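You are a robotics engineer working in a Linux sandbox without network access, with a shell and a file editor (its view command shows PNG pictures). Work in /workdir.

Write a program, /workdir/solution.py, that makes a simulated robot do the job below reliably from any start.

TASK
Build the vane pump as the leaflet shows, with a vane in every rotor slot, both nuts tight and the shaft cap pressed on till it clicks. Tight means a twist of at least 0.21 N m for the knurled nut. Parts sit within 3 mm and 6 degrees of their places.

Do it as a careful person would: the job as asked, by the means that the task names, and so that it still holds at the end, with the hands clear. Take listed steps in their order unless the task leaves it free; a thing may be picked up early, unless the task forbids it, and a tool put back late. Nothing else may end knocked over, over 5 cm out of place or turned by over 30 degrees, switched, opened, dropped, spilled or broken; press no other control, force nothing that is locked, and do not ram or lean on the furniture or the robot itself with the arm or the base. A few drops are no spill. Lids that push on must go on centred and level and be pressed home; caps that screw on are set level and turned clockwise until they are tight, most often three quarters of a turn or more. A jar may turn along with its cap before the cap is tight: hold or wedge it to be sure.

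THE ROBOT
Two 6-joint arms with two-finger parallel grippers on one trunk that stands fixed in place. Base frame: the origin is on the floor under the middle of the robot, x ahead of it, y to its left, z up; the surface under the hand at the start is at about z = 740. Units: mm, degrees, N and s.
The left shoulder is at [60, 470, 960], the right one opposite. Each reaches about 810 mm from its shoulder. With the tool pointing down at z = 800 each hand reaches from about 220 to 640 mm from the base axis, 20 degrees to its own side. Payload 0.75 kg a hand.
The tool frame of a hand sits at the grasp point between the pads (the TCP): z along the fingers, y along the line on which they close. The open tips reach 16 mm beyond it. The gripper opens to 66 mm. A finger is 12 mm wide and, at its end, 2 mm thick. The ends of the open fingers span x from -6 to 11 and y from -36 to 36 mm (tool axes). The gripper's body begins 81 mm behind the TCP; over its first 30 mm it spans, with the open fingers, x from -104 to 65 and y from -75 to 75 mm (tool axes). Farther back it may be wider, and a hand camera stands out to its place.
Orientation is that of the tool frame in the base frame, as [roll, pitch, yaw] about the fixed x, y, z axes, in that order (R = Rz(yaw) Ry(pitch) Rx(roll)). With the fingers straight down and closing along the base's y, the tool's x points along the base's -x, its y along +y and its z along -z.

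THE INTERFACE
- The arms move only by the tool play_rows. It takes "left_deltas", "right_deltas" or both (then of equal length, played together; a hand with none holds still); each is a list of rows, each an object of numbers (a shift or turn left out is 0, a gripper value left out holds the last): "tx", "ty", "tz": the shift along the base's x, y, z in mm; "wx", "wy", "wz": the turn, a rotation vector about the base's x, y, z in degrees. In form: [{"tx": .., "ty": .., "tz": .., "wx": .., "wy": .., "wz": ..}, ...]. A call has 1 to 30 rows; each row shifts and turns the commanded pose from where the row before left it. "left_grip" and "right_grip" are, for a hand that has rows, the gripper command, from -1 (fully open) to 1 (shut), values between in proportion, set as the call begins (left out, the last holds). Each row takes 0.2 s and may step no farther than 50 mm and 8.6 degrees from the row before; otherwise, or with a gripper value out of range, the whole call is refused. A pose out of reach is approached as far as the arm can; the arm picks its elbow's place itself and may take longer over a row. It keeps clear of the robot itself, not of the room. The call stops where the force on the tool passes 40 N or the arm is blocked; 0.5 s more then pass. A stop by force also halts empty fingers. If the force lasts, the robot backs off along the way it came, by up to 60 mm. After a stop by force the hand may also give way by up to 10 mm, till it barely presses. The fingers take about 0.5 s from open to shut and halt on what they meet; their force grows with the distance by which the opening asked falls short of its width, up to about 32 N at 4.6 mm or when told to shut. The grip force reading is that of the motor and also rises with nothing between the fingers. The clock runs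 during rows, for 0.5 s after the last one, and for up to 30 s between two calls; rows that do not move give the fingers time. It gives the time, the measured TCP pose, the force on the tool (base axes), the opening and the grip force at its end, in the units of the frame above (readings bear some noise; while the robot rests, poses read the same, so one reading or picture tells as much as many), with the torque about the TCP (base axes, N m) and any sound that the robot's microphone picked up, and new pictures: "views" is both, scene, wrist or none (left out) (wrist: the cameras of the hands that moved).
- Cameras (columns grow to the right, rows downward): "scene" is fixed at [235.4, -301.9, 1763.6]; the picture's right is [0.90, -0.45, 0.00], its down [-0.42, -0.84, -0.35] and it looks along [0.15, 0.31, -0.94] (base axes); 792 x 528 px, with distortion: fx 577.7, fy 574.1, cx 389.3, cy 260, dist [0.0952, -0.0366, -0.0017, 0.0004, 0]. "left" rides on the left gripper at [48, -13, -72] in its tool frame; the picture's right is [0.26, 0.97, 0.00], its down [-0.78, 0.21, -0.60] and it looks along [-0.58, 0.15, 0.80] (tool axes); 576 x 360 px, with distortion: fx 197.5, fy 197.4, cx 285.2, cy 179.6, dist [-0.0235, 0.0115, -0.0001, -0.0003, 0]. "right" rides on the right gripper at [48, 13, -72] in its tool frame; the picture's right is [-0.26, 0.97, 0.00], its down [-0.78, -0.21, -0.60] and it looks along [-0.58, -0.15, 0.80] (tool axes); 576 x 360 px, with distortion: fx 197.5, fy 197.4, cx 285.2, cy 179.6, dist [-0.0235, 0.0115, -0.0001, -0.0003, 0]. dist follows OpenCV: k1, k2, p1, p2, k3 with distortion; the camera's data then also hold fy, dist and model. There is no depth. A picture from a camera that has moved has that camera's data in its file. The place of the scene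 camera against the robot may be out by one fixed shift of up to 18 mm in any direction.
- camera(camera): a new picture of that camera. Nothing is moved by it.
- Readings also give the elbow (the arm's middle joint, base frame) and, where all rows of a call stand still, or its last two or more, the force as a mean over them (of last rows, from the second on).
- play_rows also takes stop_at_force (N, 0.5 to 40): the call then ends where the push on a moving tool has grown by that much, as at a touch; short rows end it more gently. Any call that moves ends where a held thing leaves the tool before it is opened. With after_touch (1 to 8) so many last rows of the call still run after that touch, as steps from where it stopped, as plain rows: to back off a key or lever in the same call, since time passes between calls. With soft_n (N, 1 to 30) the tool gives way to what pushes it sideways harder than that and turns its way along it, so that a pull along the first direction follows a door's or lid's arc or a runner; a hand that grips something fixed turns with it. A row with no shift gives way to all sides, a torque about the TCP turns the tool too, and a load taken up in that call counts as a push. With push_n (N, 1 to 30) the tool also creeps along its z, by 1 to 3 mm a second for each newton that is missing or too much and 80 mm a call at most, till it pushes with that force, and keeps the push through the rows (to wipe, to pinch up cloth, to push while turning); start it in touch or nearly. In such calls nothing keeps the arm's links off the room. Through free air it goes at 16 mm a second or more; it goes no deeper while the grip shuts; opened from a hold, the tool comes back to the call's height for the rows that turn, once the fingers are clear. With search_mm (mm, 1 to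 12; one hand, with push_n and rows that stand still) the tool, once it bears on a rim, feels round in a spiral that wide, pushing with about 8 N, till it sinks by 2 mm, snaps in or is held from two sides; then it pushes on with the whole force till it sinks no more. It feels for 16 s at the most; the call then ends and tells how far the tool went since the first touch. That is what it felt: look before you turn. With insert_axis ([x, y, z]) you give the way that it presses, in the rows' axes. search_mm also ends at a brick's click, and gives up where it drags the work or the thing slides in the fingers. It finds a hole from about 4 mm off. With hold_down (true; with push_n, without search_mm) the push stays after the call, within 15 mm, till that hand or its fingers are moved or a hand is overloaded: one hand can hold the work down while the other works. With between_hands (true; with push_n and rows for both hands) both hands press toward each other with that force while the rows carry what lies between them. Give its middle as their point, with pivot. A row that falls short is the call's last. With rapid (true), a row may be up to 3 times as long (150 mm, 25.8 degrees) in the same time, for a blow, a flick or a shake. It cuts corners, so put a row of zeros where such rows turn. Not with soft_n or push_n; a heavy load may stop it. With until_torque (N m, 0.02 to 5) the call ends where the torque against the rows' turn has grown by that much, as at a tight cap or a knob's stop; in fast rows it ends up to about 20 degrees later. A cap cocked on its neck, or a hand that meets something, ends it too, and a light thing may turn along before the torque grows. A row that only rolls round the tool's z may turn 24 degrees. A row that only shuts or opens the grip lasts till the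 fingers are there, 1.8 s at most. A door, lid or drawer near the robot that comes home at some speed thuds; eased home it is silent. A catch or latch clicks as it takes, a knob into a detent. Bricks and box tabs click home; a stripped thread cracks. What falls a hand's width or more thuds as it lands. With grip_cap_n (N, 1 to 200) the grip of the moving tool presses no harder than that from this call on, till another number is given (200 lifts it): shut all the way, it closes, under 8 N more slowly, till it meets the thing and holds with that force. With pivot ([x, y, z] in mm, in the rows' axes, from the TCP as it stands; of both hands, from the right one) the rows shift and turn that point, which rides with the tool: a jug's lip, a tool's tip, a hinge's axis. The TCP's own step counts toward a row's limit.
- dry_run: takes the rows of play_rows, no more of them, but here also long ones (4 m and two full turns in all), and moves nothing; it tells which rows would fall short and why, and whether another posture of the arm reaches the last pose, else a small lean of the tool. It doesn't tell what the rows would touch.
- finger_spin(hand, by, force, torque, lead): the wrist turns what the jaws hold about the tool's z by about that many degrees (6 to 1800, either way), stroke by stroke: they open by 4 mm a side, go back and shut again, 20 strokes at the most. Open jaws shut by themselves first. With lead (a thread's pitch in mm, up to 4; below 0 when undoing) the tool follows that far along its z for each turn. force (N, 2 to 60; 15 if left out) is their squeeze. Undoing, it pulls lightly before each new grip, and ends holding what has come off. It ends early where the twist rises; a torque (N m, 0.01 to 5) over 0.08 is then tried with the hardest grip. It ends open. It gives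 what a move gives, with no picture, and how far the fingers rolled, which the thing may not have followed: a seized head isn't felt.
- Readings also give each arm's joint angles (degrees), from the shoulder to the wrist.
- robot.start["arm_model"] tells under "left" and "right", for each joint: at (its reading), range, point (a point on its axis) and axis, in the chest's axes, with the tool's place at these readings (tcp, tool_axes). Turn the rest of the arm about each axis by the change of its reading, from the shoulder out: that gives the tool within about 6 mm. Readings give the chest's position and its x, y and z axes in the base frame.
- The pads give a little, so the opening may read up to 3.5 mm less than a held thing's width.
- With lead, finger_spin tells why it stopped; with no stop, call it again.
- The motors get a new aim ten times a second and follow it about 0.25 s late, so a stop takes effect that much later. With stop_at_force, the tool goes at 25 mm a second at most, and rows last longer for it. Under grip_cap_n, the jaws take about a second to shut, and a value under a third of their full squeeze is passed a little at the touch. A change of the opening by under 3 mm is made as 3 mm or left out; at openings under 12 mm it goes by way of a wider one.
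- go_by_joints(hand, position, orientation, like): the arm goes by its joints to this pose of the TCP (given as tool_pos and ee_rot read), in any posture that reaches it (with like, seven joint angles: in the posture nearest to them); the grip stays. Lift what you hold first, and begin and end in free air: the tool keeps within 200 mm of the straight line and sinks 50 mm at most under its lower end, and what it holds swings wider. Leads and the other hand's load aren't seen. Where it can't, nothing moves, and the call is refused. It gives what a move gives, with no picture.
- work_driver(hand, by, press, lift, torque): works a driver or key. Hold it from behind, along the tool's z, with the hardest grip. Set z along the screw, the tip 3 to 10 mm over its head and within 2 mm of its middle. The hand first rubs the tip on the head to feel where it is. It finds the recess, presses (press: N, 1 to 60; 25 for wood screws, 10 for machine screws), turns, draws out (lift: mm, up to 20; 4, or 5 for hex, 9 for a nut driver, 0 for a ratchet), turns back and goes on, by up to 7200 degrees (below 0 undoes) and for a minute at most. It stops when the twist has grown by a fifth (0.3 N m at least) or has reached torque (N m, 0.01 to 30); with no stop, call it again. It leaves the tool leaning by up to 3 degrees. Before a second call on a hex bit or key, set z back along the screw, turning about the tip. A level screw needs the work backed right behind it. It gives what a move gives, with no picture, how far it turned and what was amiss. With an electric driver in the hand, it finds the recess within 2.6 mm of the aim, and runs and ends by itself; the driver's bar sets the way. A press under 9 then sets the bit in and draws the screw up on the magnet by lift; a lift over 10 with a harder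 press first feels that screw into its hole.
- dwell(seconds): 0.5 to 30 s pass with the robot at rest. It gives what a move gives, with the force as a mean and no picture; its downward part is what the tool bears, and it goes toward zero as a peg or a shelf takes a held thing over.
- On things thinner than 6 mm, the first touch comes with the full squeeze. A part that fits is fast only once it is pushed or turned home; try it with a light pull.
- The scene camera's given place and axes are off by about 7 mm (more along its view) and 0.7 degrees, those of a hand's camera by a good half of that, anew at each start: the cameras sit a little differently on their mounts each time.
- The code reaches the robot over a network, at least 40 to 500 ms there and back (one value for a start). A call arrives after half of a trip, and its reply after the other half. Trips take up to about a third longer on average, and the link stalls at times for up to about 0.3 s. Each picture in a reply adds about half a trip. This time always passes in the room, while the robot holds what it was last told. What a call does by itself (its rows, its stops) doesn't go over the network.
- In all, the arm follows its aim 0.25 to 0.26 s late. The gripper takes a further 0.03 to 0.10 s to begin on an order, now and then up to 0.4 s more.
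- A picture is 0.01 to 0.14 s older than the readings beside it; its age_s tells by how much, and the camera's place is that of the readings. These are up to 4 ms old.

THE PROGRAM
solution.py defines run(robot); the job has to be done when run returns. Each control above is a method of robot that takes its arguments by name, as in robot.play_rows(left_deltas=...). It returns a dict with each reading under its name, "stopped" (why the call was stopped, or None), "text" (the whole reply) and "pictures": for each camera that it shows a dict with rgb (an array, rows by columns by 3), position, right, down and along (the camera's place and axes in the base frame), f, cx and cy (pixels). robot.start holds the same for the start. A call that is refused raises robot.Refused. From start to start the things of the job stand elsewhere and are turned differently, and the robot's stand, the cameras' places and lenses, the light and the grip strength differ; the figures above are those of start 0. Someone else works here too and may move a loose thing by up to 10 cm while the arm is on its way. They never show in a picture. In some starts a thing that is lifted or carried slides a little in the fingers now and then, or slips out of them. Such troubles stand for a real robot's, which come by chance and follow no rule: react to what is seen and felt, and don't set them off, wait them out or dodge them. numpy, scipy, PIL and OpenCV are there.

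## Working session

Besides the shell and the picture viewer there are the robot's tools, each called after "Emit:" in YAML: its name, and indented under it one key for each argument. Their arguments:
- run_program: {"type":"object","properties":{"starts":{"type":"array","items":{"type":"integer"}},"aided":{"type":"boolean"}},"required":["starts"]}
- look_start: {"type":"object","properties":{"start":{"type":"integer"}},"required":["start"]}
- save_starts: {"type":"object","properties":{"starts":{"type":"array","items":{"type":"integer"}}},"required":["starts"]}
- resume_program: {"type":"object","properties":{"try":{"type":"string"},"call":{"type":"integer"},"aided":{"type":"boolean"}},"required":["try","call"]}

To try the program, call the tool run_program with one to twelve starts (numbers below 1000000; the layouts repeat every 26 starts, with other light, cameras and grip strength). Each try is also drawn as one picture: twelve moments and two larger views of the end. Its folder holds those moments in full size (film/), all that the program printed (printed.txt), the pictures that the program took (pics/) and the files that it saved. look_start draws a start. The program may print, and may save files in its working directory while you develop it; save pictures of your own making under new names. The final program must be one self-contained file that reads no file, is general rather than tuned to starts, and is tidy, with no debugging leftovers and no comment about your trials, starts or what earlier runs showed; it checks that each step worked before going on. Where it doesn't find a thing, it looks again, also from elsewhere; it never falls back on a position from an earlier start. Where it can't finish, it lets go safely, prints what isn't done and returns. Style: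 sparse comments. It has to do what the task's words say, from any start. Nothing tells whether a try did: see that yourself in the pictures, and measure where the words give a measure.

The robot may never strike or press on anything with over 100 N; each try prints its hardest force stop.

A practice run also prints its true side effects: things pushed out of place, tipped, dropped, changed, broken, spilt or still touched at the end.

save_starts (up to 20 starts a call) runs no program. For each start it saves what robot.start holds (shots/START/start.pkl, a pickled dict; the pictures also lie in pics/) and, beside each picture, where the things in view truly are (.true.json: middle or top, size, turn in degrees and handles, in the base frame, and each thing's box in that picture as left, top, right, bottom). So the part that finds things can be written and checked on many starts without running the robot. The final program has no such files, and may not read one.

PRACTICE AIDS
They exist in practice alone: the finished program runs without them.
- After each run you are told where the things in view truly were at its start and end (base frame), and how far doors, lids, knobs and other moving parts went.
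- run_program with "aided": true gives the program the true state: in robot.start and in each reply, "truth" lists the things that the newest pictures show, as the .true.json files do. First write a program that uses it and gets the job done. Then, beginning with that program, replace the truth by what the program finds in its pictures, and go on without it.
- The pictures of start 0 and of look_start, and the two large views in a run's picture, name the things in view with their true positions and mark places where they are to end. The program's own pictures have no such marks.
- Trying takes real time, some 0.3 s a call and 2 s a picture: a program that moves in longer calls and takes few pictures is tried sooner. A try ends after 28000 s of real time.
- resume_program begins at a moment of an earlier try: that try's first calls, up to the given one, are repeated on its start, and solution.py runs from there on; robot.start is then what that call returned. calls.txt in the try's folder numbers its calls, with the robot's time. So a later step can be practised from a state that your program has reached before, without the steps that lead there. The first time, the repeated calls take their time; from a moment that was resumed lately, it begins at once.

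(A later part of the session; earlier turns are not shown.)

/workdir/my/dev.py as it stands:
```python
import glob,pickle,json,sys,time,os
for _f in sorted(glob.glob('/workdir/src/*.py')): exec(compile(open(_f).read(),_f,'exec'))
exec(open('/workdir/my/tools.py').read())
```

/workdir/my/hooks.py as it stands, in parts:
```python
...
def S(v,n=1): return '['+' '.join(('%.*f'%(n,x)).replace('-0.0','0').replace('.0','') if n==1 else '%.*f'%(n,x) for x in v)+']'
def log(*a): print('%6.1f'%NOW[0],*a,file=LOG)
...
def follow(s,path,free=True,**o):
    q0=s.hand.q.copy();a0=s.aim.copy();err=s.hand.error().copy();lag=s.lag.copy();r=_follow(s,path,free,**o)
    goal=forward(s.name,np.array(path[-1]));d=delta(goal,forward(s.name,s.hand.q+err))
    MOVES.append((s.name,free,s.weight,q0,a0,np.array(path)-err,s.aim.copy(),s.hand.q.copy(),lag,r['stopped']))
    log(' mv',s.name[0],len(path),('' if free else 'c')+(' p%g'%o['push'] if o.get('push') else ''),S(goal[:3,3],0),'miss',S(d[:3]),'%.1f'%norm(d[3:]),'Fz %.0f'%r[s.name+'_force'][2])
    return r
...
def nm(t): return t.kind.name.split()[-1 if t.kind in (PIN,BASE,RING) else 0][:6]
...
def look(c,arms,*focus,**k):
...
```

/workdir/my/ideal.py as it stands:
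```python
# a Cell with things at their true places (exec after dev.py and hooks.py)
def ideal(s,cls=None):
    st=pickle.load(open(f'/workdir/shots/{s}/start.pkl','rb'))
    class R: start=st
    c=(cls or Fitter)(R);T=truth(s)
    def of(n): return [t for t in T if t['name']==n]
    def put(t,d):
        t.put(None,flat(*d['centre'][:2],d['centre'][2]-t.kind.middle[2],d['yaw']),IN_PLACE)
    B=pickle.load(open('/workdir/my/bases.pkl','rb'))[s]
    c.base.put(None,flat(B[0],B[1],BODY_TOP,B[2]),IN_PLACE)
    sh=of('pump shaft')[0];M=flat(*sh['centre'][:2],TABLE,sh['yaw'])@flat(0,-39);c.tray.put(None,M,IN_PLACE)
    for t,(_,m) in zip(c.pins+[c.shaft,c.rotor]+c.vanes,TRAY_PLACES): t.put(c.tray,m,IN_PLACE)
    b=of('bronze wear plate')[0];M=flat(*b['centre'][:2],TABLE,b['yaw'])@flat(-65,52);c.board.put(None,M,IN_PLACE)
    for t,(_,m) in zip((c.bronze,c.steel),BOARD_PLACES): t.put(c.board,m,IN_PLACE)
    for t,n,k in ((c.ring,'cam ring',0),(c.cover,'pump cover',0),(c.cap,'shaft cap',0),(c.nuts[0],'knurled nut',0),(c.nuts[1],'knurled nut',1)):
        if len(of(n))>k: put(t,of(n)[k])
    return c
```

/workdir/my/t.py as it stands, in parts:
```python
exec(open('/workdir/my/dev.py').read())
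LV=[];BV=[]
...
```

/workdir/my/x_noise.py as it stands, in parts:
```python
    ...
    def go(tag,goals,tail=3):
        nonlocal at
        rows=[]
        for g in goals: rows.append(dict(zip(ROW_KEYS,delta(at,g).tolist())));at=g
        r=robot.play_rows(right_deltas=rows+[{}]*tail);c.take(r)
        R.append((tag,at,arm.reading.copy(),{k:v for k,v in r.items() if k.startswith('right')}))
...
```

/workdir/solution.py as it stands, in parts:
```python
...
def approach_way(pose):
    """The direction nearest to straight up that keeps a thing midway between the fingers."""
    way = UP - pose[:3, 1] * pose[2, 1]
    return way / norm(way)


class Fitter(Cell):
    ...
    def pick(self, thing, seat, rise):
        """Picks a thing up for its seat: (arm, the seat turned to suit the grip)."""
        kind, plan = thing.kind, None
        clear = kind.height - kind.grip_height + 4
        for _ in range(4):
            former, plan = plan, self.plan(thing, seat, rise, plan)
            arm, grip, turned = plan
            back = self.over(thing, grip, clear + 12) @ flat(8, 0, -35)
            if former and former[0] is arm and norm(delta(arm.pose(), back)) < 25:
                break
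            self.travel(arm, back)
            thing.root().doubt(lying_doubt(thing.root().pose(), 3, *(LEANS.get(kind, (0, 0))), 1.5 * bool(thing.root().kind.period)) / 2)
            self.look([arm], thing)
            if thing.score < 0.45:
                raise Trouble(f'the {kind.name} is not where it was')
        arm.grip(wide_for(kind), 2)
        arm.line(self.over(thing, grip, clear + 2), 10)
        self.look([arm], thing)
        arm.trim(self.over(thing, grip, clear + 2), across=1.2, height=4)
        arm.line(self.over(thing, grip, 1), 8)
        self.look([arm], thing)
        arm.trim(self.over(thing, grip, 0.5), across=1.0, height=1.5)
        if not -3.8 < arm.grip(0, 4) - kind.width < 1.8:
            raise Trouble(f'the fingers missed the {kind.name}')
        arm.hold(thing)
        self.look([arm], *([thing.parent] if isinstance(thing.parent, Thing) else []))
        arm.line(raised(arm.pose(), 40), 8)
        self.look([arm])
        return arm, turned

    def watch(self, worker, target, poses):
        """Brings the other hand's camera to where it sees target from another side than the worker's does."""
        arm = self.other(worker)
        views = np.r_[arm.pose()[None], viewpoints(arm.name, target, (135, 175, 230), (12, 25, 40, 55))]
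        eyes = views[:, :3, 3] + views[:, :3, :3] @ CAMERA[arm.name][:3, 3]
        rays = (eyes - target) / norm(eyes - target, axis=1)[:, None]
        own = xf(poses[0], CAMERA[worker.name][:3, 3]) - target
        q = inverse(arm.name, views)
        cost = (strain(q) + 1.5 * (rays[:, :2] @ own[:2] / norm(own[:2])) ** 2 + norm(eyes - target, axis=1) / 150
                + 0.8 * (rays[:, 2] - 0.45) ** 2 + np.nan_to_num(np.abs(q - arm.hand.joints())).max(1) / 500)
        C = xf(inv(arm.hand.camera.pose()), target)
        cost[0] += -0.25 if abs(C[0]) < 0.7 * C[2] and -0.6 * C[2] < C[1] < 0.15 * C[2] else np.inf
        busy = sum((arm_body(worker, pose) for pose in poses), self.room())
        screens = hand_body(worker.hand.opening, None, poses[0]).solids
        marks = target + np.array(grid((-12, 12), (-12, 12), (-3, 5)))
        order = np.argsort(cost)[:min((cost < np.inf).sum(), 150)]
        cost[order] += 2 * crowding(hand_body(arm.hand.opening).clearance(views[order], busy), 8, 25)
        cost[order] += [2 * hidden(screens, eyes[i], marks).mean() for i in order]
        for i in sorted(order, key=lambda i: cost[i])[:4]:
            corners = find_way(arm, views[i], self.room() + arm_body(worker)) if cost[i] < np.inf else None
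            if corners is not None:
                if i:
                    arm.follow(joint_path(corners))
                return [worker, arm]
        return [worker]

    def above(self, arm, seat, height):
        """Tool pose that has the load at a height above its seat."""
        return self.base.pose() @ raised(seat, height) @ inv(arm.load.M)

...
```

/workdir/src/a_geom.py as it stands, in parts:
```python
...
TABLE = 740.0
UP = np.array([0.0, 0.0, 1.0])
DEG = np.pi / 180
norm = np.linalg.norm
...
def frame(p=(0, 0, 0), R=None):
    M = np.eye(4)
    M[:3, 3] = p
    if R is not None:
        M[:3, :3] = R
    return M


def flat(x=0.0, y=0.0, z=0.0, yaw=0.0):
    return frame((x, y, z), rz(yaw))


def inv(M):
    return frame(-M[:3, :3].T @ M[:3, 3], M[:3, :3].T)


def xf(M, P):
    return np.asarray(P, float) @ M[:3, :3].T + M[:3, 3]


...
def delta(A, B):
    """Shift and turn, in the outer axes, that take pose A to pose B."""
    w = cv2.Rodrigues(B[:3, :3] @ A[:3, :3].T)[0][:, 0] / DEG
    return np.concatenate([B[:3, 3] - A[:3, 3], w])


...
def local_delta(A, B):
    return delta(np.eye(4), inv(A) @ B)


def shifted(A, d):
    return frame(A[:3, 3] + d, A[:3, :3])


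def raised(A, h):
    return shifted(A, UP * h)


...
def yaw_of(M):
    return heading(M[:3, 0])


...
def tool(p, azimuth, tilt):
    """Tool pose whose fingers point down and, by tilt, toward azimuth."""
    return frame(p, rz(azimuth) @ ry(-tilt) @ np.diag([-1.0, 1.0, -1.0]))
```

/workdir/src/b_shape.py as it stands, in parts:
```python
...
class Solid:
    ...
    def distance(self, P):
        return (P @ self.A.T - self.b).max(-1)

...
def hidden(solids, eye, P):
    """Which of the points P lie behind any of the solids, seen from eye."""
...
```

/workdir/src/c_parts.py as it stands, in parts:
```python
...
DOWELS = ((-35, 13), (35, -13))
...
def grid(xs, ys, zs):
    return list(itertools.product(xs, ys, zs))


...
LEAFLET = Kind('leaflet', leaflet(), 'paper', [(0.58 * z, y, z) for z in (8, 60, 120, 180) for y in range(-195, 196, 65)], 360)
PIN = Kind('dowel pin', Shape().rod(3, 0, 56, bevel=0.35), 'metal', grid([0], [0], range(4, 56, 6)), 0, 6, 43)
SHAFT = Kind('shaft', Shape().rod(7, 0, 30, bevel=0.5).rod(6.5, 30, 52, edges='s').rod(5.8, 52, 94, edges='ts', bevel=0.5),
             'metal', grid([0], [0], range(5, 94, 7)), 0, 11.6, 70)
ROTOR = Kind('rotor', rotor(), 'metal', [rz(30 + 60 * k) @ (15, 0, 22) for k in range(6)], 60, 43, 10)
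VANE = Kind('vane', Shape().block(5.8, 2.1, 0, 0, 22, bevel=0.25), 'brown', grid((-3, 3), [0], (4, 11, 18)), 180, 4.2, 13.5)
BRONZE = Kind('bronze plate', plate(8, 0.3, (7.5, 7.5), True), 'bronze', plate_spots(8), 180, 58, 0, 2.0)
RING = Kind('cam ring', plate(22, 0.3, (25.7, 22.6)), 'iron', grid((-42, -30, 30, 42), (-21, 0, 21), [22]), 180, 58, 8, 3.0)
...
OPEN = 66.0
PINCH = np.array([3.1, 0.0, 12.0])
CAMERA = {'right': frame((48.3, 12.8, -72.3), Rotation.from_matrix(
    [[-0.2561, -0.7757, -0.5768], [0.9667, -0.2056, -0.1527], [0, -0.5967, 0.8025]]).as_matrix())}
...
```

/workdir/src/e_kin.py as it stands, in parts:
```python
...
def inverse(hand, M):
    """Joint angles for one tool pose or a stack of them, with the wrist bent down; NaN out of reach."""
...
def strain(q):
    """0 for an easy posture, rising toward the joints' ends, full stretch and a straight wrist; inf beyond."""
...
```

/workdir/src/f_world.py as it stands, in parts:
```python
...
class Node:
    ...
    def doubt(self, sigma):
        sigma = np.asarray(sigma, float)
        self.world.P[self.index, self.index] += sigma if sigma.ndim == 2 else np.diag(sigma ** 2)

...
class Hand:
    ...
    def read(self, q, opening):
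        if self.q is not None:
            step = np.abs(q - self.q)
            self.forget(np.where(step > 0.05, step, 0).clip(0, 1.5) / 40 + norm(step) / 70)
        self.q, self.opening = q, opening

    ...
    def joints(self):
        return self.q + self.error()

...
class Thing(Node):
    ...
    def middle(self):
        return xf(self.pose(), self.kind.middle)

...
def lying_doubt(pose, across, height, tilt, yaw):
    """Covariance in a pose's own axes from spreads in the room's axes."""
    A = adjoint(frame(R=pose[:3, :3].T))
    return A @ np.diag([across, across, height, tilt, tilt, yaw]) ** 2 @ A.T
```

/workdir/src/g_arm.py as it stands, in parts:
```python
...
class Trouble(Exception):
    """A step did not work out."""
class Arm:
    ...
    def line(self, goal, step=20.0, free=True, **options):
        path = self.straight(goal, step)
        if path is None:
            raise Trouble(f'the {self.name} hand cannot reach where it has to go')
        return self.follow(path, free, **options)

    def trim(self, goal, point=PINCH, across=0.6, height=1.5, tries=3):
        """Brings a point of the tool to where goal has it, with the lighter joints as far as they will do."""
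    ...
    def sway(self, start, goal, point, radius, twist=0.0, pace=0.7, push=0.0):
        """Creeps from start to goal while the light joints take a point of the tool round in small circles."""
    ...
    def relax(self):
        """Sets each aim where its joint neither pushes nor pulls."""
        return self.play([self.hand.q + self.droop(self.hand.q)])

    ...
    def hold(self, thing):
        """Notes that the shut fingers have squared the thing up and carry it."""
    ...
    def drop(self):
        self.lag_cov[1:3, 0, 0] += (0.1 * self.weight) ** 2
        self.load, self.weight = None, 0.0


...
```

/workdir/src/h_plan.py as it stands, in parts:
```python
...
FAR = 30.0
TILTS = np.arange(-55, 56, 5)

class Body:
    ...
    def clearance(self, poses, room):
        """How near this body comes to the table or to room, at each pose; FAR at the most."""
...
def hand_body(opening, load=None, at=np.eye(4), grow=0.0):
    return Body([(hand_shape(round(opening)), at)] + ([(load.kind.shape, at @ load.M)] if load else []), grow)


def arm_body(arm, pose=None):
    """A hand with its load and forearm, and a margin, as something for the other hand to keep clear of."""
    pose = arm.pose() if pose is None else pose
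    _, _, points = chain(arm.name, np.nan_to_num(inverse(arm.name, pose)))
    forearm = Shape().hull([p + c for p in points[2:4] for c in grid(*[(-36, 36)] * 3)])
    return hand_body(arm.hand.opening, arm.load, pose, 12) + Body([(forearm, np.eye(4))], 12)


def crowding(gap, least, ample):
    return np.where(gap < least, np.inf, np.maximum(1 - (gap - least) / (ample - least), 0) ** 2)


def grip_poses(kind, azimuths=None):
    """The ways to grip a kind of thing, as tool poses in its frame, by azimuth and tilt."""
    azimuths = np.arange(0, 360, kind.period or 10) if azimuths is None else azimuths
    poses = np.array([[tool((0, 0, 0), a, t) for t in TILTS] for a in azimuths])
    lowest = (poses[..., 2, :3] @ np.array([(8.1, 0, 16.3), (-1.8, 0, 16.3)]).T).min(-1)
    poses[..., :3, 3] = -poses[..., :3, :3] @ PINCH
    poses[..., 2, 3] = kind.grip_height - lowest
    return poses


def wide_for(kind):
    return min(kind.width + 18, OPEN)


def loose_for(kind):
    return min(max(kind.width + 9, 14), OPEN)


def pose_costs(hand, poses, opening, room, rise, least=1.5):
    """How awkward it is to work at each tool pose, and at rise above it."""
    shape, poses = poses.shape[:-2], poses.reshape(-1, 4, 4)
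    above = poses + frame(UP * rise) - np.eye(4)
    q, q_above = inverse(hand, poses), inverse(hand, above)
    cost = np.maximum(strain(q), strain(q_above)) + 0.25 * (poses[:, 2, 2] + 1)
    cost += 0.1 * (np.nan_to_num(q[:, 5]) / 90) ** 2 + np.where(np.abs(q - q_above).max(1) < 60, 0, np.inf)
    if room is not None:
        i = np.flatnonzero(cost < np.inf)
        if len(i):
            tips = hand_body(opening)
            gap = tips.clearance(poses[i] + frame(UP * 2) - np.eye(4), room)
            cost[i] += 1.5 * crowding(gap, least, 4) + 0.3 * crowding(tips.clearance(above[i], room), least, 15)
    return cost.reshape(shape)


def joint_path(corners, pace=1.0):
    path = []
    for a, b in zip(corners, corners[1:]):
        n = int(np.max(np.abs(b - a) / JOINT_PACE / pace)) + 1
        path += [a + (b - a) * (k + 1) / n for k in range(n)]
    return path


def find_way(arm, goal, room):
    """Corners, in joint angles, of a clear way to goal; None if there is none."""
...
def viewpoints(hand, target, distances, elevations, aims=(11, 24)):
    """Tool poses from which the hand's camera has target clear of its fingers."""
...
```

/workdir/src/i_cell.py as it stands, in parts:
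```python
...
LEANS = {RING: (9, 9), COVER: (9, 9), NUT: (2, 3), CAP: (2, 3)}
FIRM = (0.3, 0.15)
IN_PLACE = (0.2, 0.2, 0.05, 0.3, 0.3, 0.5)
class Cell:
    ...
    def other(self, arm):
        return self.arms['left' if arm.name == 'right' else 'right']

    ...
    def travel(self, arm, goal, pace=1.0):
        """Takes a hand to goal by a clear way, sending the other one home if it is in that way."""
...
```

```bash
cd /workdir; python - <<'E'
s=open('src/c_parts.py').read()
s=s.replace("range(4, 56, 6)), 0, 6, 43)","range(4, 56, 6)), 0, 6, 45)").replace("range(5, 94, 7)), 0, 11.6, 70)","range(5, 94, 7)), 60, 11.6, 70, 0.5)").replace("180, 58, 0, 2.0)","180, 58, 1, 2.0)").replace("60, 43, 10)","60, 43, 10, 1.5)")
open('src/c_parts.py','w').write(s)

s=open('src/h_plan.py').read()
s=s.replace("TILTS = np.arange(-55, 56, 5)","TILTS = np.arange(-40, 66, 5)")
a=s.index("def grip_poses(");b=s.index("def wide_for")
s=s[:a]+'''def grip_poses(kind):
    """The ways to grip a kind of thing, as tool poses in its frame, by like side, azimuth on it and tilt."""
    period = kind.period or 10
    azimuths = {SHAFT: range(0, 60, 10), ROTOR: (-10, 0, 10)}.get(kind, [0])
    poses = np.array([[[tool((0, 0, 0), side + a, t) for t in TILTS] for a in azimuths] for side in range(0, 360, period)])
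    lowest = (poses[..., 2, :3] @ np.array([(8.1, 0, 16.3), (-1.8, 0, 16.3)]).T).min(-1)
    poses[..., :3, 3] = -poses[..., :3, :3] @ PINCH
    poses[..., 2, 3] = kind.grip_height - lowest
    return poses


'''+s[b:]
s=s.replace("return min(max(kind.width + 9, 14), OPEN)","return min(max(kind.width + 7, 13), OPEN)")
a=s.index("def pose_costs(");b=s.index("def joint_path")
s=s[:a]+'''def pose_costs(hand, poses, rise, room=None, shut=None, wide=None):
    """How awkward it is to work at each tool pose and at rise above it, with the fingers shut and wide."""
    shape, poses = poses.shape[:-2], poses.reshape(-1, 4, 4)
    above = poses + frame(UP * rise) - np.eye(4)
    q, q_above = inverse(hand, poses), inverse(hand, above)
    cost = np.maximum(strain(q), strain(q_above)) + 0.4 * (poses[:, 2, 2] + 1)
    cost += 0.1 * (np.nan_to_num(q[:, 5]) / 90) ** 2 + np.where(np.abs(q - q_above).max(1) < 60, 0, np.inf)
    if room is not None:
        for opening, at, least, ample in ((wide, poses, 0.3, 3), (shut, poses, 0.5, 5), (wide, above, 2, 12)):
            i = np.flatnonzero(cost < np.inf)
            if len(i):
                cost[i] += 0.7 * crowding(hand_body(opening).clearance(at[i], room), least, ample)
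    return cost.reshape(shape)


'''+s[b:]
open('src/h_plan.py','w').write(s)
E
cat > src/j_hands.py <<'E'
# ---------------------------------------------------------------- picking and fitting

class Seat:
    """Where a thing belongs, on a parent or on the table.

    entries are the heights above it at which the thing meets something; it is let go at the height end."""

    def __init__(self, parent, M, entries=(0,), end=0.0):
        self.parent, self.M, self.entries, self.end = parent, M, entries, end

    def pose(self, height=0.0):
        return (self.parent.pose() if self.parent else np.eye(4)) @ raised(self.M, height)

    def turned(self, M):
        return Seat(self.parent, self.M @ M, self.entries, self.end)

    def offset(self, thing):
        return local_delta(self.pose(), thing.pose())


def approach_way(pose):
    """The direction nearest to straight up that keeps a thing midway between the fingers."""
    way = UP - pose[:3, 1] * pose[2, 1]
    return way / norm(way)


def pairing(pick, place):
    """Cost of each grip at the pick, with the best like side for it at the place."""
    return pick + place.min(-3, keepdims=True) + np.maximum(10 - TILTS, 0) / 60


class Fitter(Cell):
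    def pick_costs(self, arm, thing, pose, grips):
        return pose_costs(arm.name, pose @ grips, 45, self.room(thing), thing.kind.width, wide_for(thing.kind))

    def place_costs(self, arm, thing, seat, grips):
        return pose_costs(arm.name, seat.pose(seat.end) @ grips, seat.entries[0] - seat.end + 28, self.room(thing),
                          thing.kind.width - 1, loose_for(thing.kind))

    def plan(self, thing, seat, pose=None, former=None):
        """How a thing is best taken from pose to its seat: cost, arm, grip, and the seat turned to suit."""
        grips, best = grip_poses(thing.kind), (np.inf, None, None, None)
        for arm in self.arms.values():
            pick = self.pick_costs(arm, thing, thing.pose() if pose is None else pose, grips)
            if pick.min() < np.inf:
                place = self.place_costs(arm, thing, seat, grips)
                cost = pairing(pick, place)
                if former and former[1] is arm:
                    cost -= 0.3 * (np.abs(grips - former[2]).max((-2, -1)) < 1e-6)
                i = np.unravel_index(cost.argmin(), cost.shape)
                if cost[i] < best[0]:
                    side = place[:, i[1], i[2]].argmin()
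                    best = cost[i], arm, grips[i], seat.turned(grips[side, i[1], i[2]] @ inv(grips[i]))
        return best

    def layover(self, thing, seat):
        """A free spot on the table at which to change the grip, and the cost of going by it."""
        kind, room = thing.kind, self.room(thing)
        points = np.array(grid(range(240, 601, 40), range(-400, 401, 40), [TABLE]), float)
        gaps = np.min([s.distance(points + UP * 8) for s in room.solids], 0)
        spots = np.array([flat(*p, yaw) for p in points[gaps > kind.radius + 22] for yaw in range(0, kind.period or 1, 20)])
        grips, legs = grip_poses(kind), np.full((2, len(spots)), np.inf)
        for arm in self.arms.values():
            there = pose_costs(arm.name, spots[:, None, None, None] @ grips, 45)
            legs[0] = np.minimum(legs[0], pairing(self.pick_costs(arm, thing, thing.pose(), grips), there).min((1, 2, 3)))
            legs[1] = np.minimum(legs[1], pairing(there, self.place_costs(arm, thing, seat, grips)).min((1, 2, 3)))
        best = (np.inf, None)
        for i in np.argsort(legs.sum(0) + norm(spots[:, :3, 3] - thing.middle(), axis=1) / 2000)[:25:2]:
            spot = Seat(None, spots[i])
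            cost = self.plan(thing, spot)[0] + self.plan(thing, seat, spots[i])[0]
            best = min(best, (cost, spot), key=lambda b: b[0])
        return best

    def over(self, thing, grip, height):
        pose = thing.pose() @ grip
        return shifted(pose, approach_way(pose) * height)

    def pick(self, thing, seat):
        """Picks a thing up for its seat: the arm, and the seat turned to suit the grip."""
        kind, plan, root = thing.kind, None, thing.root()
        clear = kind.height - kind.grip_height + 6
        for _ in range(4):
            former, plan = plan, self.plan(thing, seat, former=plan)
            _, arm, grip, turned = plan
            if not arm:
                raise Trouble(f'no hand can take the {kind.name} to its place')
            back = self.over(thing, grip, clear + 10) @ flat(8, 0, -35)
            if former and former[1] is arm and norm(delta(arm.pose(), back)) < 25:
                break
            self.travel(arm, back)
            root.doubt(lying_doubt(root.pose(), 3, *LEANS.get(kind, (0, 0)), 1.5 * bool(root.kind.period)) / 2)
            self.look([arm], thing)
            if thing.score < 0.4:
                raise Trouble(f'the {kind.name} is not where it was')
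        arm.grip(wide_for(kind), 2)
        arm.line(self.over(thing, grip, clear), 10)
        self.look([arm], thing)
        arm.trim(self.over(thing, grip, clear), across=1.5, height=4, tries=2)
        arm.line(self.over(thing, grip, 1.5), 6)
        self.look([arm], thing)
        arm.trim(self.over(thing, grip, 0.5), across=1.3, height=1.5)
        if not -3.8 < arm.grip(0, 4) - kind.width < 1.8:
            raise Trouble(f'the fingers missed the {kind.name}')
        arm.hold(thing)
        self.look([arm])
        arm.line(raised(arm.pose(), 40), 8)
        self.look([arm])
        return arm, turned

    def watch(self, worker, target, poses):
        """Brings the other hand's camera to where it sees target from another side than the worker's does."""
        arm = self.other(worker)
        views = np.r_[arm.pose()[None], viewpoints(arm.name, target, (135, 175, 230), (12, 25, 40, 55))]
        eyes = views[:, :3, 3] + views[:, :3, :3] @ CAMERA[arm.name][:3, 3]
        rays = (eyes - target) / norm(eyes - target, axis=1)[:, None]
        own = xf(poses[0], CAMERA[worker.name][:3, 3]) - target
        q = inverse(arm.name, views)
        cost = (strain(q) + 1.5 * (rays[:, :2] @ own[:2] / norm(own[:2])) ** 2 + norm(eyes - target, axis=1) / 150
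                + 0.8 * (rays[:, 2] - 0.45) ** 2 + np.nan_to_num(np.abs(q - arm.hand.joints())).max(1) / 500)
        C = xf(inv(arm.hand.camera.pose()), target)
        cost[0] += -0.25 if abs(C[0]) < 0.7 * C[2] and -0.6 * C[2] < C[1] < 0.15 * C[2] else np.inf
        busy = sum((arm_body(worker, pose) for pose in poses), self.room())
        screens = hand_body(worker.hand.opening, None, poses[0]).solids + self.room().solids
        r = min(worker.load.kind.high[0], 20) if worker.load else 10
        marks = target + np.array(grid((-r, r), (-r, r), (3, 15)))
        order = np.argsort(cost)[:min((cost < np.inf).sum(), 150)]
        cost[order] += 2 * crowding(hand_body(arm.hand.opening).clearance(views[order], busy), 8, 25)
        cost[order] += [2 * hidden(screens, eyes[i], marks).mean() for i in order]
        for i in sorted(order, key=lambda i: cost[i])[:4]:
            corners = find_way(arm, views[i], self.room() + arm_body(worker)) if cost[i] < np.inf else None
            if corners is not None:
                if i:
                    arm.follow(joint_path(corners))
                return [worker, arm]
        return [worker]

    def above(self, arm, seat, height):
        """Tool pose that has the load at a height above its seat."""
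        return seat.pose(height) @ inv(arm.load.M)

    def aim_at(self, arm, seat, height, eyes, tries=3):
        for _ in range(tries):
            off = seat.offset(arm.load)
            if norm(off[:2]) < 0.7 and norm(off[3:]) < 1.3 and abs(off[2] - height) < 2:
                break
            arm.trim(self.above(arm, seat, height), arm.load.M[:3, 3], 0.7, 2, 2)
            self.look(eyes, self.base)

    def line_up(self, arm, seat):
        """Brings the load to above where it enters, and returns the hands that watch it."""
        entry = seat.entries[0]
        self.travel(arm, self.above(arm, seat, entry + 28))
        self.look([arm], self.base)
        eyes = self.watch(arm, seat.pose(entry)[:3, 3], [self.above(arm, seat, h) for h in (entry + 3, seat.end, entry + 40)])
        self.look(eyes, self.base)
        arm.line(self.above(arm, seat, entry + 11), 8)
        self.look(eyes, self.base)
        arm.line(self.above(arm, seat, entry + 4), 3)
        self.look(eyes, self.base)
        self.aim_at(arm, seat, entry + 3, eyes)
        return eyes

    def lower(self, arm, seat, eyes):
        """Works the load down to where it is let go."""
        thing, stalls, tries = arm.load, 0, 0
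        while tries < 6:
            height = seat.offset(thing)[2]
            if height < seat.end + (1.8 if stalls else 1.0):
                return True
            ahead = max([e for e in seat.entries if e < height + 4], default=-np.inf)
            step = 4.5 if height < ahead + 4 else min(max(height - ahead - 2, 4.5), 12)
            goal = max(height - step, seat.end - 1.5)
            arm.sway(self.above(arm, seat, height), self.above(arm, seat, goal), thing.M[:3, 3],
                     0.8 + 0.5 * stalls, 0.6 * stalls * bool(thing.kind.period), step / 6.5)
            self.look(eyes, self.base, jolt=3)
            off = seat.offset(thing)
            log('   off', S(off), 'goal %.1f' % goal)
            stalls = stalls + 1 if height - off[2] < 1.2 else 0
            if stalls > 2 or norm(off[3:5]) > 3:
                arm.line(self.above(arm, seat, off[2] + 5), 3, free=False)
                self.look(eyes, self.base, jolt=3)
                self.aim_at(arm, seat, off[2] + 4, eyes)
                stalls, tries = 0, tries + 1
        return False

    def let_go(self, arm, seat, eyes):
        thing = arm.load
        height = seat.offset(thing)[2]
        arm.drop()
        arm.relax()
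        arm.grip(loose_for(thing.kind))
        thing.put(seat.parent, raised(seat.M, height / 3), (0.3, 0.3, 0.5 + abs(height) / 2, 0.5, 0.5, 1.5 * bool(thing.kind.period)))
        arm.line(raised(arm.pose(), thing.kind.height - thing.kind.grip_height + 25), 8)
        self.look(eyes, self.base, thing)
        log('   seated', S(seat.offset(thing)))

    def set_down(self, arm, spot):
        thing = arm.load
        self.travel(arm, self.above(arm, spot, 35))
        self.look([arm])
        for height in (8, 3, -2, -4):
            arm.line(self.above(arm, spot, height), 4, free=height > 5)
            if height < 0 and spot.offset(thing)[2] > height + 3:
                break
        pose = thing.pose()
        arm.drop()
        arm.relax()
        arm.grip(wide_for(thing.kind))
        thing.put(None, flat(*pose[:2, 3], TABLE, yaw_of(pose)), (3, 3, *FIRM, FIRM[1], 3 * bool(thing.kind.period)))
        arm.line(raised(arm.pose(), thing.kind.height + 25), 8)
        self.look([arm], thing)

    def fit(self, thing, seat):
        cost = self.plan(thing, seat)[0]
        if cost > 1.2 and thing.kind not in (PIN, SHAFT, VANE):
            detour, spot = self.layover(thing, seat)
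            log('direct %.1f detour %.1f' % (cost, detour))
            if detour + 0.5 < cost:
                self.set_down(*self.pick(thing, spot))
        arm, seat = self.pick(thing, seat)
        eyes = self.line_up(arm, seat)
        self.lower(arm, seat, eyes)
        self.let_go(arm, seat, eyes)


E
cat > /tmp/w/pl.py <<'E'
exec(open('/workdir/my/dev.py').read())
exec(open('/workdir/my/hooks.py').read());exec(open('/workdir/my/ideal.py').read())
for s in map(int,sys.argv[1:]):
  c=ideal(s);o='%2d %s '%(s,S(c.base.M[:2,3],0));B=c.base;t0=time.time()
  for t,seat in ((c.pins[1],Seat(B,flat(*DOWELS[0],-12),(12,),6)),(c.pins[0],Seat(B,flat(*DOWELS[1],-12),(12,),6)),(c.bronze,Seat(B,flat(),(61.5,44))),(c.shaft,Seat(B,flat(z=-22),(30,22))),(c.rotor,Seat(B,flat(z=8),(64,22))),(c.ring,Seat(B,flat(z=8),(53.5,36,22))),(c.steel,Seat(B,flat(z=30),(42,31.5,14))),(c.cover,Seat(B,flat(z=38),(34,23.5,6)))):
    cost,a,g,se=c.plan(t,seat)
    o+='%s %s%+d %.1f'%(nm(t)[:2],a.name[0],round(np.arcsin(-g[2,0])/DEG),cost) if a else nm(t)[:2]+' --'
    if cost>1.2 and t.kind not in (PIN,SHAFT):
        d,spot=c.layover(t,seat);o+=' (%.1f)'%d
    o+=' | ';t.put(c.base,seat.M,IN_PLACE)
  print(o,'%.0fs'%(time.time()-t0))
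E
cd /tmp/w; python pl.py 0 1 2 3 4 7 10 13 14 17 20 21
```

```text
 0 [481 0] pi r+35 0.2 | pi r+25 0.1 | br l+30 0.9 | sh r+25 0.1 | ro r+35 0.3 | ri l+30 0.4 | st l+35 0.9 | co l+30 0.7 |  1s
 1 [476 96] pi r+50 2.0 | pi r+35 0.2 | br l+10 0.7 | sh r+45 0.4 | ro r+60 0.8 | ri l+10 0.5 | st l+10 0.7 | co l+10 0.7 |  1s
 2 [530 50] pi r+50 2.2 | pi r+35 0.1 | br l+35 1.0 | sh r+45 0.4 | ro r+55 1.0 | ri l+35 0.9 | st l+35 1.0 | co l+40 1.1 |  1s
 3 [481 -9] pi r+35 0.3 | pi r+15 0.0 | br l+35 0.9 | sh r+25 0.1 | ro r+30 0.4 | ri l+25 1.9 (1.4) | st l+35 0.9 | co -- (inf) |  3s
 4 [528 -58] pi r+35 0.3 | pi r+20 0.0 | br -- (2.8) | sh r+25 0.1 | ro r+35 0.3 | ri r+50 0.9 | st -- (inf) | co -- (1.9) |  3s
 7 [530 -50] pi r+35 0.3 | pi r+25 0.1 | br l+55 3.7 (2.8) | sh r+25 0.1 | ro r+40 0.4 | ri -- (inf) | st l+55 3.0 (2.9) | co r+40 0.8 |  3s
10 [481 -105] pi r+15 0.0 | pi r+10 0.0 | br l+50 3.1 (2.5) | sh r+10 0.0 | ro r+10 0.1 | ri l+60 1.3 (0.3) | st l+50 2.0 (2.6) | co l+55 1.3 (0.8) |  5s
13 [481 49] pi r+45 0.4 | pi r+35 0.1 | br l+20 0.7 | sh r+35 0.2 | ro r+45 0.5 | ri -- (inf) | st l+20 0.8 | co -- (inf) |  1s
14 [530 100] pi -- | pi r+45 0.3 | br l+25 0.8 | sh r+60 0.7 | ro r+65 2.8 (0.1) | ri l+25 0.3 | st l+25 0.8 | co l+25 1.3 (1.6) |  7s
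17 [529 -1] pi r+45 0.4 | pi r+40 0.2 | br l+50 1.2 (3.0) | sh r+35 0.2 | ro r+50 0.6 | ri -- (0.6) | st l+50 1.2 | co -- (inf) |  2s
20 [476 -110] pi r+10 0.0 | pi r+10 0.0 | br r+35 0.9 | sh r+10 0.0 | ro r+10 0.0 | ri -- (0.2) | st l+55 2.9 (2.6) | co -- (inf) |  4s
21 [530 0] pi r+45 0.5 | pi r+25 0.1 | br l+45 1.2 (3.1) | sh r+35 0.2 | ro r+50 0.6 | ri -- (inf) | st l+50 1.2 | co l+45 1.7 (2.2) |  3s
```

```bash
cd /workdir; ls; wc -l src/*.py my/*.py; cat my/build.sh
```

```text
my
pics
runs
shots
solution.py
src
start0
   116 src/a_geom.py
   126 src/b_shape.py
   141 src/c_parts.py
   170 src/d_view.py
    62 src/e_kin.py
   302 src/f_world.py
   178 src/g_arm.py
   151 src/h_plan.py
   137 src/i_cell.py
   225 src/j_hands.py
    54 my/arm0.py
    17 my/basepos.py
     7 my/crop.py
     3 my/dev.py
    59 my/fing.py
    82 my/hooks.py
    17 my/ideal.py
    63 my/kin.py
    17 my/mo.py
    13 my/mont.py
    25 my/t.py
    15 my/tab.py
    51 my/tools.py
    72 my/vis0.py
     6 my/x1.py
    22 my/x_cal.py
    16 my/x_noise.py
  2147 total
#!/bin/bash
# build.sh [experiment file]: dev build with hooks; no argument: the clean program
cd /workdir
if [ -z "$1" ]; then cat src/*.py > solution.py; else cat src/*.py my/hooks.py "$1" > solution.py; fi
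python -c "import ast;ast.parse(open('/workdir/solution.py').read())"
```

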